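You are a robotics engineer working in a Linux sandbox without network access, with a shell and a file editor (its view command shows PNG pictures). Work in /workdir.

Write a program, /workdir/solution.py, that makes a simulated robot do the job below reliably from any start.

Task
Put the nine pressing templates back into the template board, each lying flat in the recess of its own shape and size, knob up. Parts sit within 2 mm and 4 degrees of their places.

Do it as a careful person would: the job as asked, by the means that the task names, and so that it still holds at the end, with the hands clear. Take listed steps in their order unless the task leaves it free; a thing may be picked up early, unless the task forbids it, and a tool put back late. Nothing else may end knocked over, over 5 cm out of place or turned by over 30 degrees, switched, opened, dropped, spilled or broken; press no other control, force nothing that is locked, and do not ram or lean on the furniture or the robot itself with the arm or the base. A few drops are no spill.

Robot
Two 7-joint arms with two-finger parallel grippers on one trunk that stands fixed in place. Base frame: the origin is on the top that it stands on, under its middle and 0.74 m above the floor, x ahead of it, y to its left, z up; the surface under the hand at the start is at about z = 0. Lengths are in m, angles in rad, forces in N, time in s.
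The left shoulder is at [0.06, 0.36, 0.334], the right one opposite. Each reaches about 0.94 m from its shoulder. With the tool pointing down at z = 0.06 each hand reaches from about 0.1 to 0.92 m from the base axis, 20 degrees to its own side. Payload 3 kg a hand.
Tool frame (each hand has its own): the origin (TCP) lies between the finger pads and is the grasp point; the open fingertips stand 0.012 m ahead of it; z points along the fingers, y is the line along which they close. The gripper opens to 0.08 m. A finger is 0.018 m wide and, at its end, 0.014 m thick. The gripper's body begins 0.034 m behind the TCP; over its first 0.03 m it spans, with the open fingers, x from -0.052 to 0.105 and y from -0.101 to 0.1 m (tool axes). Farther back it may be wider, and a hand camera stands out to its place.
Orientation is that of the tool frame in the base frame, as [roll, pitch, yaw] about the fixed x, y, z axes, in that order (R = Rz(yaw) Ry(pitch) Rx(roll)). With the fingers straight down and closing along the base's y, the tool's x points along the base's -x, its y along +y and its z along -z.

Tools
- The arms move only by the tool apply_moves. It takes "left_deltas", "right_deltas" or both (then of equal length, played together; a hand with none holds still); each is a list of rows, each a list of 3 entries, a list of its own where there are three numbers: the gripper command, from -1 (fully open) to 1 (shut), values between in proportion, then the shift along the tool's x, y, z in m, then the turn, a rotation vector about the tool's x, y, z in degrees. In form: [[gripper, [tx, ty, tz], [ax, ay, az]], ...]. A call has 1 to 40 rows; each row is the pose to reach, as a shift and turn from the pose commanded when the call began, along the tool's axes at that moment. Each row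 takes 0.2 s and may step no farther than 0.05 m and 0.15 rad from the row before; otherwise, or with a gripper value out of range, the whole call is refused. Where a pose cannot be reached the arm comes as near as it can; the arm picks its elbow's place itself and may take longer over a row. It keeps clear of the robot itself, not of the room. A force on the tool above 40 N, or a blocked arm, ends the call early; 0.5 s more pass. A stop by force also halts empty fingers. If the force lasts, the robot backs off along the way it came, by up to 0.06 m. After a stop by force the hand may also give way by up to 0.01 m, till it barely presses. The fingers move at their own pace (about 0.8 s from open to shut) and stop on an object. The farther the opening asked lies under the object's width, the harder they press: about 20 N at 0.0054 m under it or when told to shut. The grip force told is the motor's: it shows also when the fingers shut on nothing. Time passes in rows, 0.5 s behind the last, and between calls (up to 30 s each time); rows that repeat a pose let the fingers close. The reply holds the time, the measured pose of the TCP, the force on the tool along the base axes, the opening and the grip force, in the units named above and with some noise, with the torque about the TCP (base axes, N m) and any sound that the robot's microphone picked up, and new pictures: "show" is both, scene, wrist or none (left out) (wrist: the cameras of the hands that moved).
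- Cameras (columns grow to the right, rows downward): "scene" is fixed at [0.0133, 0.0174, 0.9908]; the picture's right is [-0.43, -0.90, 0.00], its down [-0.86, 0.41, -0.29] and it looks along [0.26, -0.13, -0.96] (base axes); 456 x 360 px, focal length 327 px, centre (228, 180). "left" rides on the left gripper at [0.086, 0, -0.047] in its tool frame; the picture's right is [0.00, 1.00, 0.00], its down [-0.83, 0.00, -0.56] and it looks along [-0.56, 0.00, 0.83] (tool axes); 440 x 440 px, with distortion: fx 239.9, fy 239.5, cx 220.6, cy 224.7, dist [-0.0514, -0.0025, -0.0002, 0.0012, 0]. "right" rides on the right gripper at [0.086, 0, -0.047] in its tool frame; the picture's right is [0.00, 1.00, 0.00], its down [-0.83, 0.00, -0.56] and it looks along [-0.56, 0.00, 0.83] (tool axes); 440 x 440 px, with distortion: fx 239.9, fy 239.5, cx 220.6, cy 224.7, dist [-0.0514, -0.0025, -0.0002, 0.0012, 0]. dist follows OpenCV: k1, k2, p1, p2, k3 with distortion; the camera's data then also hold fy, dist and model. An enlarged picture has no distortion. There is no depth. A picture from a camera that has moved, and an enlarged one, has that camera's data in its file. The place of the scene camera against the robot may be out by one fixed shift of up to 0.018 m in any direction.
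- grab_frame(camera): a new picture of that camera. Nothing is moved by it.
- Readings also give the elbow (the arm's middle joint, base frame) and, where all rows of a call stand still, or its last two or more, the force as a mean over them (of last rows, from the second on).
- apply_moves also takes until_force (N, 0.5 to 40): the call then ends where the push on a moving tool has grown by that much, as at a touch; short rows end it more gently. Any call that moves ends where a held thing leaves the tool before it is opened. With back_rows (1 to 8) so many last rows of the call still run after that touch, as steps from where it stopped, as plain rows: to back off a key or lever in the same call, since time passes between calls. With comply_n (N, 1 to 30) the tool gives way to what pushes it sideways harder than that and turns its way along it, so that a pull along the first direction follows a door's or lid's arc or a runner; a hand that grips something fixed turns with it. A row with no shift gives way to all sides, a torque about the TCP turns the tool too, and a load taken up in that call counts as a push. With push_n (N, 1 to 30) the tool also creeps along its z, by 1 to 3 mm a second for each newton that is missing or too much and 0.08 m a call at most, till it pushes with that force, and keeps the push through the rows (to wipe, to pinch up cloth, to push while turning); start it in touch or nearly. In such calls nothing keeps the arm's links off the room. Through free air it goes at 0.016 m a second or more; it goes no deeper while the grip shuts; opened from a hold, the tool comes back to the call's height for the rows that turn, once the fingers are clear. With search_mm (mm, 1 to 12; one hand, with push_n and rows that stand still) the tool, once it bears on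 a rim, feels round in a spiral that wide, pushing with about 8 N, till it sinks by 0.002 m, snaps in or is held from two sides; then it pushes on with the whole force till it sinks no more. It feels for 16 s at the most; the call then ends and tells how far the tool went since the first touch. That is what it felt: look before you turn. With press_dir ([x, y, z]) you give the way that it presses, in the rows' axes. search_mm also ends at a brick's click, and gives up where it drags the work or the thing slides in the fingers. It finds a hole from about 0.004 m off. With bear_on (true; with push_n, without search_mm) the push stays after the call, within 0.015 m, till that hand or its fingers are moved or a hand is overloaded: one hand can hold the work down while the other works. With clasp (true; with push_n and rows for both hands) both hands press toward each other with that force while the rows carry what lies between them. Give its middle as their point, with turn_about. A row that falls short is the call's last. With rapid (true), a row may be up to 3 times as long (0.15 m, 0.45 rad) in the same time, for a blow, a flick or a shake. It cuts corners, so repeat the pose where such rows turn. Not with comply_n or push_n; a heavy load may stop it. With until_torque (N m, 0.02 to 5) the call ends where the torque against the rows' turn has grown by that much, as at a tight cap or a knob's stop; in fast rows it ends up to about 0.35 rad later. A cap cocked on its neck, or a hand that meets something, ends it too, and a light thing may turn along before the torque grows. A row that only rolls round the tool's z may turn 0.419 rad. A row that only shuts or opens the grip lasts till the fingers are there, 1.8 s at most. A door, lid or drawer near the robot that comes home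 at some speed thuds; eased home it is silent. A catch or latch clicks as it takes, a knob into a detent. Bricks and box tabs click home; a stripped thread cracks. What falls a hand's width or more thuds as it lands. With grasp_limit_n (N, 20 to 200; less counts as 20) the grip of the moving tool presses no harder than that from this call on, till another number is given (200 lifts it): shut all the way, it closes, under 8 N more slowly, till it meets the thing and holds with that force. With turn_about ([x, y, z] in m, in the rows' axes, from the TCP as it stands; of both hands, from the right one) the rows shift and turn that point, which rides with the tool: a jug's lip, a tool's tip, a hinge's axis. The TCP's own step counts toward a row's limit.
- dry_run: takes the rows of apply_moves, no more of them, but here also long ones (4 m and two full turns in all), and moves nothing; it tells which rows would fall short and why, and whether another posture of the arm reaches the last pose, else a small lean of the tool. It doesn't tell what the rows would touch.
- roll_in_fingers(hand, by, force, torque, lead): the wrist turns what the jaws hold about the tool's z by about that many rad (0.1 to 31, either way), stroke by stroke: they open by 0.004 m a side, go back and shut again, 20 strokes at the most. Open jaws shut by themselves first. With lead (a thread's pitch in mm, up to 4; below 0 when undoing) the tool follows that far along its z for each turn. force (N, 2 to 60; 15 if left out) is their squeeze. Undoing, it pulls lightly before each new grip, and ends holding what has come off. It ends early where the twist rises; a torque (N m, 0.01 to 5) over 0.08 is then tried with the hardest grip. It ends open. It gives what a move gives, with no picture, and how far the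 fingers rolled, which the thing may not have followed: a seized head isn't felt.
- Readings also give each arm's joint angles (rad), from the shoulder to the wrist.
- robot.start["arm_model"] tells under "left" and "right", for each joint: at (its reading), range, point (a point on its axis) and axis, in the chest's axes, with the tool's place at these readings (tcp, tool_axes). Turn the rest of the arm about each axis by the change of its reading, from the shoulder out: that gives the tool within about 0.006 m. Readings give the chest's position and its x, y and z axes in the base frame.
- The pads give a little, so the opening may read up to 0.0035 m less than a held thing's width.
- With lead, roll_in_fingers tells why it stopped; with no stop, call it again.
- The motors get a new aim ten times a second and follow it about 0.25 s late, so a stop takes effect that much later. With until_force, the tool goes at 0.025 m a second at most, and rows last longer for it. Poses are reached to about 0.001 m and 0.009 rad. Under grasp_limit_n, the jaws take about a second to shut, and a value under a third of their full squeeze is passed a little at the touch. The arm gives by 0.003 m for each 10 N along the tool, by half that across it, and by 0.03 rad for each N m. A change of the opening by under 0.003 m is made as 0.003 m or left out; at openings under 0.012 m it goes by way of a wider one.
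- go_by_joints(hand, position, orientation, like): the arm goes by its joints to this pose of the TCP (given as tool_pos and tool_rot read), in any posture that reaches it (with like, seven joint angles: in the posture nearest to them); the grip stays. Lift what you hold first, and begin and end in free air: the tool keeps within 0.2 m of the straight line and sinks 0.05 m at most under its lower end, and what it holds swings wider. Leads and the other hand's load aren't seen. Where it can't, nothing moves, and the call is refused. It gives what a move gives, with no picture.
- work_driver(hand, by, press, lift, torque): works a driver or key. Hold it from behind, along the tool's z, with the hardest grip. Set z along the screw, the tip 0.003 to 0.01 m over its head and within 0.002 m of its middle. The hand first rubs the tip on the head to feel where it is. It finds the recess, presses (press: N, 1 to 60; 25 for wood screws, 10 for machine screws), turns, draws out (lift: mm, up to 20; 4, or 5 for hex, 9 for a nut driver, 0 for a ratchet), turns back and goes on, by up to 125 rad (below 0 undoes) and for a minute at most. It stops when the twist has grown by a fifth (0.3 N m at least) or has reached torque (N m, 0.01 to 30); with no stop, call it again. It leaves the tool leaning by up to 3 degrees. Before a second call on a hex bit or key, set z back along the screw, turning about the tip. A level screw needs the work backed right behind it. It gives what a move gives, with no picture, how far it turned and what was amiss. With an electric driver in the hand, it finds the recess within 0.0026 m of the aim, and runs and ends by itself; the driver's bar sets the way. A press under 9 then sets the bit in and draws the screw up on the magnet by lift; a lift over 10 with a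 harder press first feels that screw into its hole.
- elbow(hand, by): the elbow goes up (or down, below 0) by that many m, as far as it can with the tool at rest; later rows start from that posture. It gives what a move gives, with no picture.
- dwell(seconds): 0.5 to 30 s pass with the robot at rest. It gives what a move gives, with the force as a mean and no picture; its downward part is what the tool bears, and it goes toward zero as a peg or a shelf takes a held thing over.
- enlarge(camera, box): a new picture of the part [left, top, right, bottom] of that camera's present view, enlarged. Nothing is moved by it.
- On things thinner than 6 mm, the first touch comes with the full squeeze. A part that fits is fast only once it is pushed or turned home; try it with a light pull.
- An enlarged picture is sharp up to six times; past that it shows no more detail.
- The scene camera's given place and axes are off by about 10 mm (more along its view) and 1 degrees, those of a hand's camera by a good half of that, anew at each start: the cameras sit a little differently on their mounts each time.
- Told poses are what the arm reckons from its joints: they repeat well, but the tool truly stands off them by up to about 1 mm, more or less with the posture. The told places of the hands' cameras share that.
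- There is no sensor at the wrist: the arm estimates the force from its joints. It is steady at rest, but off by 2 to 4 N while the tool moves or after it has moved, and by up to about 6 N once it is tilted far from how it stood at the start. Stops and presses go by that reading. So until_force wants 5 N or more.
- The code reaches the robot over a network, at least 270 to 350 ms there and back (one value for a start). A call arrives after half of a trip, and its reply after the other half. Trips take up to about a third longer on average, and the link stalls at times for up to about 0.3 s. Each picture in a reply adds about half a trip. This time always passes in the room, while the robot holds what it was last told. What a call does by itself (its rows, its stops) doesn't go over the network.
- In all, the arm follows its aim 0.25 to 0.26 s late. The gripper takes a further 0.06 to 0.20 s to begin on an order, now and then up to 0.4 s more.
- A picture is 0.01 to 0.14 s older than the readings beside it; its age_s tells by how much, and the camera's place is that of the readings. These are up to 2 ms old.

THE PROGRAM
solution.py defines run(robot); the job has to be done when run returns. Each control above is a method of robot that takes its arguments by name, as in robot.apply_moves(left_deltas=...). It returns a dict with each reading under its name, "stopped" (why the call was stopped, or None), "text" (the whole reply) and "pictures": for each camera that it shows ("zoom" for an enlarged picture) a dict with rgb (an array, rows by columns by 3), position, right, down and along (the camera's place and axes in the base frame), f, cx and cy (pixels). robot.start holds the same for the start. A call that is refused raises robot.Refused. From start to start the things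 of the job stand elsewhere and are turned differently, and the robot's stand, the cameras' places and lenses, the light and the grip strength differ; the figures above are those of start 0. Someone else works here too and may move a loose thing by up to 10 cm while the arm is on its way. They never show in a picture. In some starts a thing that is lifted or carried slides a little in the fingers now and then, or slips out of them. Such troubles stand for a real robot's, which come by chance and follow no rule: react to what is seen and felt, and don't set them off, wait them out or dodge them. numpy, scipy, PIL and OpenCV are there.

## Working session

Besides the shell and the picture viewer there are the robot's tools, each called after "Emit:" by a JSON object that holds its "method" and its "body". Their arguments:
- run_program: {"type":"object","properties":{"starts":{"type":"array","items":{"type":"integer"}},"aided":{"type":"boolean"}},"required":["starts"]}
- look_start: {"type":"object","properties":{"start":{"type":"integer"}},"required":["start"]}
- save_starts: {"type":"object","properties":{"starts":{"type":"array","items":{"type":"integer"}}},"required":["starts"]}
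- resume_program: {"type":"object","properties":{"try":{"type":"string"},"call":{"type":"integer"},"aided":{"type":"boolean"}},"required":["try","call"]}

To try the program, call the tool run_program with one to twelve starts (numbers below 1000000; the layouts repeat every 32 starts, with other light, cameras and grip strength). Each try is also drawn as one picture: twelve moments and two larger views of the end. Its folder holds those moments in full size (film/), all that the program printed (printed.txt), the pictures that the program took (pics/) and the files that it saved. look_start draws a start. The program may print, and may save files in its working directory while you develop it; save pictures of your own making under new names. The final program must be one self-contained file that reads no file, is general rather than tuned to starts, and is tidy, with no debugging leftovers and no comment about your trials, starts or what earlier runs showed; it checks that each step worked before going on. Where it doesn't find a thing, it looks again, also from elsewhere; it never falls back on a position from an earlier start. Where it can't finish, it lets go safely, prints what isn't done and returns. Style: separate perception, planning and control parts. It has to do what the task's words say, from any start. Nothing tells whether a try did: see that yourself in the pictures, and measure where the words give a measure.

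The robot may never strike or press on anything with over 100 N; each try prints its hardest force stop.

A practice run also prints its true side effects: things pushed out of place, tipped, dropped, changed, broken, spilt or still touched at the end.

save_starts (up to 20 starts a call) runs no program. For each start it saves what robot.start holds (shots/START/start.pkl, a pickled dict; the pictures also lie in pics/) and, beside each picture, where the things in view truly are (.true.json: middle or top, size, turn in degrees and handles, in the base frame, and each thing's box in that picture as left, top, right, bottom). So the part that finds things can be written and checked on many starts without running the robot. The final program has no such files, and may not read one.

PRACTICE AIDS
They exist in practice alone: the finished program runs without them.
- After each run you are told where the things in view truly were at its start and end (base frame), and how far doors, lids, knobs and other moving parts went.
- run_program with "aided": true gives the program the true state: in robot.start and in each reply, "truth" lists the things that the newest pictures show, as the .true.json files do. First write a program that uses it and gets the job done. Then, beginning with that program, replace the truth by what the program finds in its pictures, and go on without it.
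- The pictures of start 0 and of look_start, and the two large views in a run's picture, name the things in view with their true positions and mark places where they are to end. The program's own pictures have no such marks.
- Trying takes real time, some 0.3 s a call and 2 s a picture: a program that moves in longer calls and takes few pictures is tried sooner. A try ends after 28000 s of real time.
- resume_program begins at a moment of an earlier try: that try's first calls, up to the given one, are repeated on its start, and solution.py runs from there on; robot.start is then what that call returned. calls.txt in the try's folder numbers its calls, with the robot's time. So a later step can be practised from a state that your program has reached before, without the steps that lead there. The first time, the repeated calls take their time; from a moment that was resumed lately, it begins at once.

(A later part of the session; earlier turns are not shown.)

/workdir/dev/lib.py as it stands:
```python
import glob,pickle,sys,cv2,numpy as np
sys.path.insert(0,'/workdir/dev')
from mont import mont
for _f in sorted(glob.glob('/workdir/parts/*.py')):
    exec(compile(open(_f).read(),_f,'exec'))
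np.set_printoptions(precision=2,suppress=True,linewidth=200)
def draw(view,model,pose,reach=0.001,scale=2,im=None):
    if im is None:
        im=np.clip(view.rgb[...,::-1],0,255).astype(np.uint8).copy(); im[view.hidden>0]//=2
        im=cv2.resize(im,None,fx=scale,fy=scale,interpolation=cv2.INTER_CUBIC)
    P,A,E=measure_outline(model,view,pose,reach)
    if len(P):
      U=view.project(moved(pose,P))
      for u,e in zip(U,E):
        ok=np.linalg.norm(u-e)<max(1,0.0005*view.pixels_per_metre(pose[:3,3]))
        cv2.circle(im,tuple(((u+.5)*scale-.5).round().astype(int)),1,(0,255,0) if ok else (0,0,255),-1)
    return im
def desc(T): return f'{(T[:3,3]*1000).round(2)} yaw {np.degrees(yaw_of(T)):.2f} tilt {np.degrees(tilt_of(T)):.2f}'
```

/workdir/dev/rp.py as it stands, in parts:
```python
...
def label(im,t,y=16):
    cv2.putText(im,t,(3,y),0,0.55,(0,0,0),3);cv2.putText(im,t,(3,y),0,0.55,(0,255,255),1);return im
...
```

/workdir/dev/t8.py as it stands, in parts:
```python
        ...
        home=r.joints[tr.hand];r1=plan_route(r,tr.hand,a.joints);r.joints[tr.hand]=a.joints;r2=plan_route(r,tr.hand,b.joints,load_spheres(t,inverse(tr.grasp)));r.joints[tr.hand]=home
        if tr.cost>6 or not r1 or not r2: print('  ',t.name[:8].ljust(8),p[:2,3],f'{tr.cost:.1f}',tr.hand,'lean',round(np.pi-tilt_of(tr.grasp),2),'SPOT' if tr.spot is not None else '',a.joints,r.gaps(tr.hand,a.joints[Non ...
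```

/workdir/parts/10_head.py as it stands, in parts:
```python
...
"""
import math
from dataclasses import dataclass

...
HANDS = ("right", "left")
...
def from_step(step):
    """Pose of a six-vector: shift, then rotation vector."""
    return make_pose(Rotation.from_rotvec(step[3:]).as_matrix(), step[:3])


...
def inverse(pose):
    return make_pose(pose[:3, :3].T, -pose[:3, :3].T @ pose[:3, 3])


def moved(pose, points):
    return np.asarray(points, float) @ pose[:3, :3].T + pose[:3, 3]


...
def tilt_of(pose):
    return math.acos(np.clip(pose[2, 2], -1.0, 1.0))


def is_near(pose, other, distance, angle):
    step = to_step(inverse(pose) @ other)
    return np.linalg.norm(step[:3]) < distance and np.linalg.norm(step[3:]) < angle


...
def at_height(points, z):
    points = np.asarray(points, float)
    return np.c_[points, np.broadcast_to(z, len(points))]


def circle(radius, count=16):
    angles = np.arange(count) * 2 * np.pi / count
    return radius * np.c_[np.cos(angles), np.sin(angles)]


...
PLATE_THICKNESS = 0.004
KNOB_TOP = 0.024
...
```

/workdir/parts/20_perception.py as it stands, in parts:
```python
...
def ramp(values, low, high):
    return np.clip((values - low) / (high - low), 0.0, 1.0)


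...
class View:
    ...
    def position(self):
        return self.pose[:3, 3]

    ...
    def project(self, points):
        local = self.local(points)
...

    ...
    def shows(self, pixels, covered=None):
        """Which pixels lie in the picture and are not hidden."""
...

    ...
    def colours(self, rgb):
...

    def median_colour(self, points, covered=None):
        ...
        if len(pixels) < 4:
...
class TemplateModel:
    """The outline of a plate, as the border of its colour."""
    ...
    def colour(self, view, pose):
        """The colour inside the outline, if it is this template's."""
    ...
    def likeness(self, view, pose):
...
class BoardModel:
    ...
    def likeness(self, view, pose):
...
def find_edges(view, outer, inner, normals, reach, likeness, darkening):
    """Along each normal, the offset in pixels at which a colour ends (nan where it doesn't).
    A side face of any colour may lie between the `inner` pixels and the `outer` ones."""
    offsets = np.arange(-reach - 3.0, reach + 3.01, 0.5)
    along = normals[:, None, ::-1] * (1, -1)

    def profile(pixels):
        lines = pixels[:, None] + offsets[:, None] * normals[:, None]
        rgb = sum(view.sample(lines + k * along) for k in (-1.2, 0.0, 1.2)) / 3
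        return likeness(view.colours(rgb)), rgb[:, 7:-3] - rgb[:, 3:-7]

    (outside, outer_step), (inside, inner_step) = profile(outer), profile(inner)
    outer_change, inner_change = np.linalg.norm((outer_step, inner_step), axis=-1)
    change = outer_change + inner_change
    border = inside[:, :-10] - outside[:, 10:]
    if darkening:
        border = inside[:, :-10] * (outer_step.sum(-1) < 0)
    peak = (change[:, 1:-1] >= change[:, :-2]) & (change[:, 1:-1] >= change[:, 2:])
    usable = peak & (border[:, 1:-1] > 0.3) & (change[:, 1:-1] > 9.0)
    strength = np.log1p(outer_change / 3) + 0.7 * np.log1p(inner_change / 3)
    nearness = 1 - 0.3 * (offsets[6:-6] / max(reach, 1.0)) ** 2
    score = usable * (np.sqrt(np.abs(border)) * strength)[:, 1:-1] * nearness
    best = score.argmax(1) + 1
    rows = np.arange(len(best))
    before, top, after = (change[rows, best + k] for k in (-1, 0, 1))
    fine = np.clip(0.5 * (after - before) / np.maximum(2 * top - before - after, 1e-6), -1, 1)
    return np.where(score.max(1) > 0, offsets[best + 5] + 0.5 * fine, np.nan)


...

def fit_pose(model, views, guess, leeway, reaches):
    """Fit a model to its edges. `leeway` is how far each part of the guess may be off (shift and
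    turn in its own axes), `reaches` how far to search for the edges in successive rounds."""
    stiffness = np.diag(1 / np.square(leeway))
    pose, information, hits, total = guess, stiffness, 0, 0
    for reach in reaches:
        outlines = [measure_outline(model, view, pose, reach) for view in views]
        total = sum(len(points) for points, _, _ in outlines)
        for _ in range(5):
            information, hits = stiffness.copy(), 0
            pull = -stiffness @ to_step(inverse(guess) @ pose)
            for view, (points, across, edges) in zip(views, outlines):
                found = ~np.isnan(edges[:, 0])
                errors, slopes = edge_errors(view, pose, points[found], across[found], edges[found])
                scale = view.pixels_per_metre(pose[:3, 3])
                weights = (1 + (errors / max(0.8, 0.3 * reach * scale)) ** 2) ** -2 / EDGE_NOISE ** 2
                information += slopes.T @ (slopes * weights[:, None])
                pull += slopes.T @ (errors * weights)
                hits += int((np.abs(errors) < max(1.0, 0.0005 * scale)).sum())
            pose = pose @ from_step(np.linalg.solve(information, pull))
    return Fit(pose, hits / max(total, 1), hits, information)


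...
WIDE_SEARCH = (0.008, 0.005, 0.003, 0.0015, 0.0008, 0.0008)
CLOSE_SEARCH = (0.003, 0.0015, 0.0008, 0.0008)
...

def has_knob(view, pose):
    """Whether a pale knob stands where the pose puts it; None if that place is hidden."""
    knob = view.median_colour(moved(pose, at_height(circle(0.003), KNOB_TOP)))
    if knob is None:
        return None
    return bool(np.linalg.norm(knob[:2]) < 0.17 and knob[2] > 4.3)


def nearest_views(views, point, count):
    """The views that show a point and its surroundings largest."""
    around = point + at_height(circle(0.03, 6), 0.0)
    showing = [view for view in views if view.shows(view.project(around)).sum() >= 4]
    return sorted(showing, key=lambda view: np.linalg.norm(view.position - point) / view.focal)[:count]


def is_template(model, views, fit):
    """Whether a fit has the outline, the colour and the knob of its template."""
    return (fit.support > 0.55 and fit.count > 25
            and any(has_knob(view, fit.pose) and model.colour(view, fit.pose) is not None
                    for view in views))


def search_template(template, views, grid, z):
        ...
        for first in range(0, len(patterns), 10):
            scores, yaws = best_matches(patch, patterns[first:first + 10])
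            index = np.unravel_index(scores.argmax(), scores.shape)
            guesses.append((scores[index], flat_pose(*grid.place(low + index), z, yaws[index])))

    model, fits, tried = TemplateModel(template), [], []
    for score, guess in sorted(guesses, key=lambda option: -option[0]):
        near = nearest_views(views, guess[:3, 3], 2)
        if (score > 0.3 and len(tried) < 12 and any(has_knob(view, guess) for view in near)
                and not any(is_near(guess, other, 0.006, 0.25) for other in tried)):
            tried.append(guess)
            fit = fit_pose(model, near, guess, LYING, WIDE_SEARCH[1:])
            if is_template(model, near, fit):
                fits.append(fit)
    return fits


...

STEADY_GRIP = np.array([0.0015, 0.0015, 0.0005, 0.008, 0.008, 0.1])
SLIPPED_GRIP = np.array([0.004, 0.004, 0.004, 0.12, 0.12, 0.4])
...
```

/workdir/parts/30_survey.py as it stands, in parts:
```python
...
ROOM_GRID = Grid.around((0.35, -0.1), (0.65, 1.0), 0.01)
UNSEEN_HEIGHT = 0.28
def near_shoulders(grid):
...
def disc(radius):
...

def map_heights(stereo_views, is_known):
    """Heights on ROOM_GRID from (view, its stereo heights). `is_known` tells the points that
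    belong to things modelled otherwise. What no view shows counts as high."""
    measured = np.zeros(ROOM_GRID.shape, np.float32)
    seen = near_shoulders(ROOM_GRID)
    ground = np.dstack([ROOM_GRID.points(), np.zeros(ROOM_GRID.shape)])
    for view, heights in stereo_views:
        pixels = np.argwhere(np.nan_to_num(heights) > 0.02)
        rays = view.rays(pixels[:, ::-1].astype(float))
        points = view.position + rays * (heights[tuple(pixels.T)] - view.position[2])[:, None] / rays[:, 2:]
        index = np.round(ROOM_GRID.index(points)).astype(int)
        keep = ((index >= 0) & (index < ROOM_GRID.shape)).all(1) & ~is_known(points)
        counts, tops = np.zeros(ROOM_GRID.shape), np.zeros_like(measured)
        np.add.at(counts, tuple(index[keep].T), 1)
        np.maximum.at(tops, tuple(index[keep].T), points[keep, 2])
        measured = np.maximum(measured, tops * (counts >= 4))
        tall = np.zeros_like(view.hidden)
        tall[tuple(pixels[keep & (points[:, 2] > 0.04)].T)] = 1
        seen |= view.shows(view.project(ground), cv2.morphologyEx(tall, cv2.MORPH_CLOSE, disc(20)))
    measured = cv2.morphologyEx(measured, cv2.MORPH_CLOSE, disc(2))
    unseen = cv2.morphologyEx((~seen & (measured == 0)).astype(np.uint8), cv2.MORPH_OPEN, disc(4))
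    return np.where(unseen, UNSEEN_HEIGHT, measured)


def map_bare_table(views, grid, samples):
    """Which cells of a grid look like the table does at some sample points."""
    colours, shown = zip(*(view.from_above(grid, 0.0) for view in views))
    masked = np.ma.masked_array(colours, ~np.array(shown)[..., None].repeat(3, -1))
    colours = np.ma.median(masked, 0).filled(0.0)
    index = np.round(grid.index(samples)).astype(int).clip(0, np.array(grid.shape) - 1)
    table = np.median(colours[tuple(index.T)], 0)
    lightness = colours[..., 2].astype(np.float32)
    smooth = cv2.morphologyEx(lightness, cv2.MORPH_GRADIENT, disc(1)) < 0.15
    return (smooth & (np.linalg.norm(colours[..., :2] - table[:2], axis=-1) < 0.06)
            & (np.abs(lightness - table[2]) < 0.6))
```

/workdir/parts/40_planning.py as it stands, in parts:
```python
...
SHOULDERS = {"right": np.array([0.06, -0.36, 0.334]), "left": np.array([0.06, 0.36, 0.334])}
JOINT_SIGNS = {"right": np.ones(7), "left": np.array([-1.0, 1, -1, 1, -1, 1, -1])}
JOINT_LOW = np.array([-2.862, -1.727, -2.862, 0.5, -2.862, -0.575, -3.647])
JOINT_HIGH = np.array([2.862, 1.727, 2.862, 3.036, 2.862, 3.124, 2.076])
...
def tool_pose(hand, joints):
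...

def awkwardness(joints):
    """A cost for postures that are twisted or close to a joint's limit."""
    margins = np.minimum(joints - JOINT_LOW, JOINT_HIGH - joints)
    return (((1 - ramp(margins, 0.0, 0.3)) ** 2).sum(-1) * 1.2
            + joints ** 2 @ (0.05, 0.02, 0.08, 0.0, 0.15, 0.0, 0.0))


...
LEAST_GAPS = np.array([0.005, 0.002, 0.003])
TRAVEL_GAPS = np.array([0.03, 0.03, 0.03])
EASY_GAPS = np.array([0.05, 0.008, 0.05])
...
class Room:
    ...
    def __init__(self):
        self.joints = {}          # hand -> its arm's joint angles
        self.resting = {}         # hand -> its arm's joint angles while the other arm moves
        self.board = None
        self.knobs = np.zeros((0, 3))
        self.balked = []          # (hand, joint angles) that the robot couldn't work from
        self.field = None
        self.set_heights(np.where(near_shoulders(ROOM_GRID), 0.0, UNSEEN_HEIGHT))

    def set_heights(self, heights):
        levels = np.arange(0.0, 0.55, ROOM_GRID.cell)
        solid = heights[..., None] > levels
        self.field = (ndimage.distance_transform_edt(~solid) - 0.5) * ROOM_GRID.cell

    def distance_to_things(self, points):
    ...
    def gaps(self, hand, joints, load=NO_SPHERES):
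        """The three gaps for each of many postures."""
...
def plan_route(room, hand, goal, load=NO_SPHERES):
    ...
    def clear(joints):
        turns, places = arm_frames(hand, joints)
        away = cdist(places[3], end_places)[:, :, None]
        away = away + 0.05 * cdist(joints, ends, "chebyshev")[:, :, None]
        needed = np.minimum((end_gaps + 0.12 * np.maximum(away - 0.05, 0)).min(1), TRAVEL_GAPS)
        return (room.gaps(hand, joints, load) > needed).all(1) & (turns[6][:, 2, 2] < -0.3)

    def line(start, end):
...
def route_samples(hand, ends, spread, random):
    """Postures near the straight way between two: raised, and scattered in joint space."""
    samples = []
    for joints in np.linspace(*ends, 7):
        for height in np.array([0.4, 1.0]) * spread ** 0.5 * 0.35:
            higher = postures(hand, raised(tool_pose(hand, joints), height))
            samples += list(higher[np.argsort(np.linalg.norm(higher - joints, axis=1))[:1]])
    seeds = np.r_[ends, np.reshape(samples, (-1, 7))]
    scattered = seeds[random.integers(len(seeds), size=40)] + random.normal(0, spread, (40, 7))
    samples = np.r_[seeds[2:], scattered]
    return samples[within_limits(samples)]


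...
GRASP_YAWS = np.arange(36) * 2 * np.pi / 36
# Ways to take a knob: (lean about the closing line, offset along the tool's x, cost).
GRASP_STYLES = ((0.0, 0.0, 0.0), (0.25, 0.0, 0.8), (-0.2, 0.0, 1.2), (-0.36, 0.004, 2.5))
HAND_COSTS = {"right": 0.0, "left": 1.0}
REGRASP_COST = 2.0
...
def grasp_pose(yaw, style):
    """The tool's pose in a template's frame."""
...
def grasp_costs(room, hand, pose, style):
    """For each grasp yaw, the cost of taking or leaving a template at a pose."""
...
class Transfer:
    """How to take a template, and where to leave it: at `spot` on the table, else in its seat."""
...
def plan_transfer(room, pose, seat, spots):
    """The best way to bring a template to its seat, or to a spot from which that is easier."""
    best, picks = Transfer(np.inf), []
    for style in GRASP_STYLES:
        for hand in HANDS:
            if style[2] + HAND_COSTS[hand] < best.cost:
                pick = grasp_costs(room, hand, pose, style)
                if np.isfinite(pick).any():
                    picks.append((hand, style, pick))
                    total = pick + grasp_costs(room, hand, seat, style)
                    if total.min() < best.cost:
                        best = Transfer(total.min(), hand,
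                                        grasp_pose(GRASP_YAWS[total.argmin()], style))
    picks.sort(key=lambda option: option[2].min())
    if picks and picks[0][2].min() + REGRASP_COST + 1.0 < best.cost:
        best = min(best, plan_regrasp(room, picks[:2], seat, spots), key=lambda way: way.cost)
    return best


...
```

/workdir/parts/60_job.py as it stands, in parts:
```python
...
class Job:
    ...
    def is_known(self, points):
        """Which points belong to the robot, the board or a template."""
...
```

```bash
cd /workdir && python3 - <<'E'
def edit(p, *pairs):
    s=open(p).read()
    for a,b in pairs:
        if isinstance(a,tuple):
            i=s.index(a[0]); j=s.index(a[1],i) if a[1] else len(s); s=s[:i]+b+s[j:]
        else:
            assert s.count(a)==1,(p,a,s.count(a)); s=s.replace(a,b)
    open(p,'w').write(s)
open('dev/ed.py','w').write('''def edit(p, *pairs):
    p='/workdir/'+p;s=open(p).read()
    for a,b in pairs:
        if isinstance(a,tuple):
            i=s.index(a[0]); j=s.index(a[1],i) if a[1] else len(s); s=s[:i]+b+s[j:]
        else:
            assert s.count(a)==1,(p,a,s.count(a)); s=s.replace(a,b)
    open(p,'w').write(s)
''')
edit('parts/20_perception.py',
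('''        return likeness(view.colours(rgb)), rgb[:, 7:-3] - rgb[:, 3:-7]

    (outside, outer_step), (inside, inner_step) = profile(outer), profile(inner)
''','''        return rgb, likeness(view.colours(rgb)), rgb[:, 7:-3] - rgb[:, 3:-7]

    (rgb, outside, outer_step), (_, inside, inner_step) = profile(outer), profile(inner)
'''),
('(outer_step.sum(-1) < 0)','((outer_step * rgb[:, :-10] ** 2).sum(-1) < 0)'),
('''    A side face of any colour may lie between the `inner` pixels and the `outer` ones."""''',
'''    A side face of any colour may lie between the `inner` pixels and the `outer` ones.
    With `darkening` the colour ends at a dark gap, whatever hue that has."""'''),
('''def fit_pose(model, views, guess, leeway, reaches):
    """Fit a model to its edges. `leeway` is how far each part of the guess may be off (shift and
    turn in its own axes), `reaches` how far to search for the edges in successive rounds."""
    stiffness = np.diag(1 / np.square(leeway))
''','''def stiffness_of(leeway, frame):
    """The inverse covariance of a step whose parts in another frame have the given spreads."""
    turn, shift = frame[:3, :3], frame[:3, 3]
    into_frame = np.block([[turn, np.cross(shift, turn.T).T], [np.zeros((3, 3)), turn]])
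    return into_frame.T @ np.diag(1 / np.square(leeway)) @ into_frame


def fit_pose(model, views, guess, leeway, reaches, frame=np.eye(4)):
    """Fit a model to its edges. `leeway` is how far each part of the guess may be off: shift and
    turn in axes in which the model has the pose `frame`. `reaches` tells how far to search for
    the edges in successive rounds."""
    stiffness = stiffness_of(leeway, frame)
'''),
(('def has_knob','def nearest_views'),'''def has_knob(model, view, pose):
    """Whether a pale knob is seen on a plate of the template's colour."""
    plate = model.colour(view, pose)
    top, neck = (view.median_colour(moved(pose, at_height(circle(0.003), z)))
                 for z in (KNOB_TOP, 2 * PLATE_THICKNESS))
    if plate is None or top is None or neck is None or np.linalg.norm(top[:2]) > 0.2:
        return False
    if model.template.is_black:
        return top[2] > plate[2] + 0.45 and neck[2] > plate[2] + 0.15
    return top[2] > plate[2] - 0.15


'''),
('''            and any(has_knob(view, fit.pose) and model.colour(view, fit.pose) is not None
                    for view in views))''','''            and any(has_knob(model, view, fit.pose) for view in views))'''),
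('any(has_knob(view, guess) for view in near)','any(model.colour(view, guess) is not None for view in near)'),
(('STEADY_GRIP =',None),'''# How far a held template may be off, in the tool's axes: the pads keep it centred and square.
STEADY_GRIP = np.array([0.0008, 0.0007, 0.0012, 0.01, 0.015, 0.03])
SLIPPED_GRIP = np.array([0.003, 0.001, 0.004, 0.025, 0.2, 0.4])


def fit_grip(template, view, grip):
    """The fit of a held template whose pose in the tool frame was last `grip`."""
    model, guess = TemplateModel(template), view.tool @ grip
    steady = fit_pose(model, [view], guess, STEADY_GRIP, CLOSE_SEARCH, grip)
    if steady.support > 0.95:
        return steady
    slips = [(0, 0, drop, 0, pitch, turn) for drop, pitch, turn in
             ((0, 0, 0), (0.004, 0, 0), (0, -0.2, 0), (0, 0.2, 0), (0, 0, -0.3), (0, 0, 0.3))]
    slipped = max((fit_pose(model, [view], view.tool @ from_step(slip) @ grip, SLIPPED_GRIP,
                            WIDE_SEARCH, grip) for slip in np.array(slips)),
                  key=lambda fit: fit.count * fit.support)
    return slipped if slipped.support > steady.support + 0.08 else steady


SEAT_PLAY = np.array([0.001, 0.001, 0.0007, 0.005, 0.005, 0.02])
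SEAT_LEEWAY = np.array([0.003, 0.003, 0.003, 0.06, 0.06, 0.1])


def fit_seated(template, views, board):
    """The fit of a template that lies in its recess, if it is seen there."""
    seat, model = board @ template.seat, TemplateModel(template, sunk=True)
    fit = fit_pose(model, views, seat, SEAT_PLAY, CLOSE_SEARCH[1:])
    return fit if is_template(model, views, fit) and is_near(fit.pose, seat, 0.002, 0.04) else None


def is_seated(template, view, board):
    """Whether a close picture shows a template lying level in its recess."""
    fit = fit_seated(template, [view], board)
    if fit is None or fit.support < 0.7:
        return False
    free = fit_pose(TemplateModel(template, sunk=True), [view], fit.pose, SEAT_LEEWAY,
                    CLOSE_SEARCH[1:])
    return tilt_of(inverse(board) @ free.pose) < 0.04
'''))

edit('parts/30_survey.py',
(('def map_heights','def map_bare_table'),'''def map_heights(stereo_views, is_known):
    """Heights on ROOM_GRID from (view, its stereo heights). `is_known` tells the points that
    belong to things modelled otherwise. What no view shows counts as high."""
    measured = np.zeros(ROOM_GRID.shape, np.float32)
    seen = near_shoulders(ROOM_GRID)
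    ground = np.dstack([ROOM_GRID.points(), np.zeros(ROOM_GRID.shape)])
    for view, heights in stereo_views:
        pixels = np.argwhere(np.nan_to_num(heights) > 0.02)
        rays = view.rays(pixels[:, ::-1].astype(float))
        depths = (heights[tuple(pixels.T)] - view.position[2]) / rays[:, 2]
        points = view.position + rays * depths[:, None]
        index = np.round(ROOM_GRID.index(points)).astype(int)
        keep = ((index >= 0) & (index < ROOM_GRID.shape)).all(1) & ~is_known(points)
        counts, tops = np.zeros(ROOM_GRID.shape), np.zeros_like(measured)
        np.add.at(counts, tuple(index[keep].T), 1)
        np.maximum.at(tops, tuple(index[keep].T), points[keep, 2])
        measured = np.maximum(measured, tops * (counts >= 4))
        tall = np.zeros_like(view.hidden)
        tall[tuple(pixels[keep & (points[:, 2] > 0.04)].T)] = 1
        seen |= view.shows(view.project(ground), cv2.morphologyEx(tall, cv2.MORPH_CLOSE, disc(20)))

    patches, _ = ndimage.label(measured > 0, np.ones((3, 3)))
    measured[np.bincount(patches.ravel())[patches] < 4] = 0.0
    measured = cv2.morphologyEx(measured, cv2.MORPH_CLOSE, disc(2))
    unseen = cv2.morphologyEx((~seen & (measured == 0)).astype(np.uint8), cv2.MORPH_OPEN, disc(4))
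    return np.maximum(unseen * UNSEEN_HEIGHT, extend_slopes(measured))


def steep_plane(places, tops):
    """The steep plane z = (x, y, 1) . plane that most cells lie on, and which of them do."""
    picks = np.random.default_rng(0).integers(len(tops), size=(400, 3))
    planes = (np.linalg.pinv(places[picks]) @ tops[picks, None])[..., 0]
    steepness = np.hypot(planes[:, 0], planes[:, 1])
    on = (np.abs(planes @ places.T - tops) < 0.014) & ((steepness > 0.9) & (steepness < 3))[:, None]
    on = on[on.sum(1).argmax()]
    return np.linalg.lstsq(places[on], tops[on], rcond=None)[0], on


def extend_slopes(heights):
    """Continue large slanted faces, whose upper parts stereo tends to miss, up and to the back."""
    cells = np.dstack([ROOM_GRID.points(), np.ones(ROOM_GRID.shape)])
    patches, count = ndimage.label(heights > 0.03)
    extended = heights
    for patch in (patches == label for label in range(1, count + 1)):
        if patch.sum() < 25 or heights[patch].max() < 0.09:
            continue
        plane, on = steep_plane(cells[patch], heights[patch])
        face = cells[patch][on]
        if on.sum() >= 20 and np.ptp(face @ plane) > 0.05 and face.mean(0)[:2] @ plane[:2] > 0:
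            sideways = np.array([-plane[1], plane[0], 0.0])
            low, high = np.percentile(face @ sideways, (1, 99))
            within = (cells @ sideways >= low) & (cells @ sideways <= high)
            extended = np.maximum(extended, within * np.clip(cells @ plane, 0.0, UNSEEN_HEIGHT))
    return extended


'''))

edit('parts/40_planning.py',
('''def awkwardness(joints):
    """A cost for postures that are twisted or close to a joint's limit."""
    margins = np.minimum(joints - JOINT_LOW, JOINT_HIGH - joints)
    return (((1 - ramp(margins, 0.0, 0.3)) ** 2).sum(-1) * 1.2
            + joints ** 2 @ (0.05, 0.02, 0.08, 0.0, 0.15, 0.0, 0.0))
''','''def cramping(joints):
    """From 0 to 1, how far the forearm is twisted while the elbow is folded up."""
    return ramp(np.abs(joints[..., 4]), 0.5, 0.9) * ramp(joints[..., 3], 2.72, 2.86)


def awkwardness(joints):
    """A cost for postures that are twisted, cramped or close to a joint's limit."""
    margins = np.minimum(joints - JOINT_LOW, JOINT_HIGH - joints)
    return (((1 - ramp(margins, 0.0, 0.3)) ** 2).sum(-1) * 1.2 + 4.0 * cramping(joints)
            + joints ** 2 @ (0.1, 0.02, 0.25, 0.0, 0.25, 0.0, 0.0))
'''),
('TRAVEL_GAPS = np.array([0.03, 0.03, 0.03])','TRAVEL_GAPS = np.array([0.03, 0.045, 0.03])'),
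('''        self.field = None
''','''        self.heights, self.field = None, None
'''),
('''        self.field = (ndimage.distance_transform_edt(~solid) - 0.5) * ROOM_GRID.cell
''','''        self.heights = heights
        self.field = (ndimage.distance_transform_edt(~solid) - 0.5) * ROOM_GRID.cell

    def clear_round(self, point):
        """Strike off the low things that were measured where a template turns out to lie."""
        near = np.linalg.norm(ROOM_GRID.points() - point[:2], axis=-1) < 0.035
        mistaken = near & (self.heights > 0) & (self.heights < point[2] + 0.05)
        if mistaken.any():
            self.set_heights(self.heights * ~mistaken)
'''),
('''        return (room.gaps(hand, joints, load) > needed).all(1) & (turns[6][:, 2, 2] < -0.3)
''','''        return ((room.gaps(hand, joints, load) > needed).all(1) & (turns[6][:, 2, 2] < -0.3)
                & (cramping(joints) <= max(cramping(ends).max(), 0.3)))
'''),
('''    """Postures near the straight way between two: raised, and scattered in joint space."""
    samples = []
''','''    """Postures near the straight way between two: raised, untwisted, and scattered."""
    samples = []
    for joints in ends:
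        reach = tool_pose(hand, joints)[:2, 3] - SHOULDERS[hand][:2]
        facing = JOINT_SIGNS[hand][0] * math.atan2(reach[1], reach[0])
        for twist in (0.0, joints[4]):
            bend = 0.75 * math.cos(twist) ** 3 if math.cos(twist) > 0 else 0.45 * math.cos(twist)
            samples.append(np.array([facing, 0.2 - spread, 0.0, 2.3, twist, bend, joints[6]]))
'''),
(('GRASP_STYLES = ','HAND_COSTS'),'''GRASP_STYLES = ((0.0, 0.0, 0.0), (0.25, 0.0, 0.8), (-0.2, 0.0, 1.2))
# Ways that do for getting a template out of a corner, but not for putting it into its recess.
CORNER_STYLES = ((0.5, -0.002, 2.5), (-0.36, 0.004, 2.5), (-0.5, 0.005, 4.0))
'''),
('''    for style in GRASP_STYLES:
        for hand in HANDS:
            if style[2] + HAND_COSTS[hand] < best.cost:
                pick = grasp_costs(room, hand, pose, style)
                if np.isfinite(pick).any():
                    picks.append((hand, style, pick))
                    total = pick + grasp_costs(room, hand, seat, style)
                    if total.min() < best.cost:
                        best = Transfer(total.min(), hand,
                                        grasp_pose(GRASP_YAWS[total.argmin()], style))
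''','''    for style, hand in itertools.product(GRASP_STYLES + CORNER_STYLES, HANDS):
        if style[2] + HAND_COSTS[hand] >= best.cost:
            continue
        pick = grasp_costs(room, hand, pose, style)
        if np.isfinite(pick).any():
            picks.append((hand, style, pick))
            total = pick + (grasp_costs(room, hand, seat, style) if style in GRASP_STYLES else np.inf)
            if total.min() < best.cost:
                best = Transfer(total.min(), hand, grasp_pose(GRASP_YAWS[total.argmin()], style))
'''))
edit('parts/10_head.py',('import math\n','import itertools\nimport math\n'))
E
cd /workdir; sed -i 's/if tr.cost>6 or/if tr.cost>5.5 or/' dev/t8.py; (OMP_NUM_THREADS=1 python3 dev/t8.py $(seq 0 15) > /tmp/a.txt &  OMP_NUM_THREADS=1 python3 dev/t8.py $(seq 16 31) > /tmp/b.txt; wait); cat /tmp/a.txt /tmp/b.txt | cut -c1-160 | awk '/^start/{h=$2;next}{print h,$0}'
```

```text
0    round po [0.1  0.04] 6.1 right lean 0.36 SPOT [ 0.72  0.28  0.59  2.5   0.18  0.66 -2.47] [31.85  7.32  4.69] 1 1 0.5 3.0
6    flap     [ 0.21 -0.38] 6.2 right lean 0.25  [ 0.08  0.18  0.19  2.79  2.79 -0.42 -3.25] [23.2   7.06  3.68] 2 3 1.6 0.1
9    green co [0.1  0.04] 6.4 right lean 0.36 SPOT [ 0.69  0.26  0.62  2.54  0.24  0.62 -2.42] [23.43  7.32  4.31] 1 1 0.6 3.7
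12    flap     [ 0.13 -0.46] 12.7 right lean 0.2  [-1.02  0.11  0.4   2.89  2.82 -0.35 -0.02] [33.95  7.11  2.22] 2 4 0.5 0.0
14    flap     [0.1  0.02] 7.6 right lean 0.36 SPOT [ 0.54  0.21  0.74  2.64  0.35  0.54 -2.35] [15.89  7.32  4.15] 1 1 0.5 2.2
24    medium p [ 0.09 -0.  ] 8.2 right lean 0.5 SPOT [ 0.53  0.2   0.7   2.65  0.53  0.65 -2.52] [29.62  6.91  4.52] 1 2 0.5 2.8
28    green co [ 0.09 -0.05] 6.7 right lean 0.5 SPOT [0.36 0.15 0.84 2.71 0.43 0.71 0.5 ] [22.42  7.38  4.02] 1 1 0.7 4.0
```

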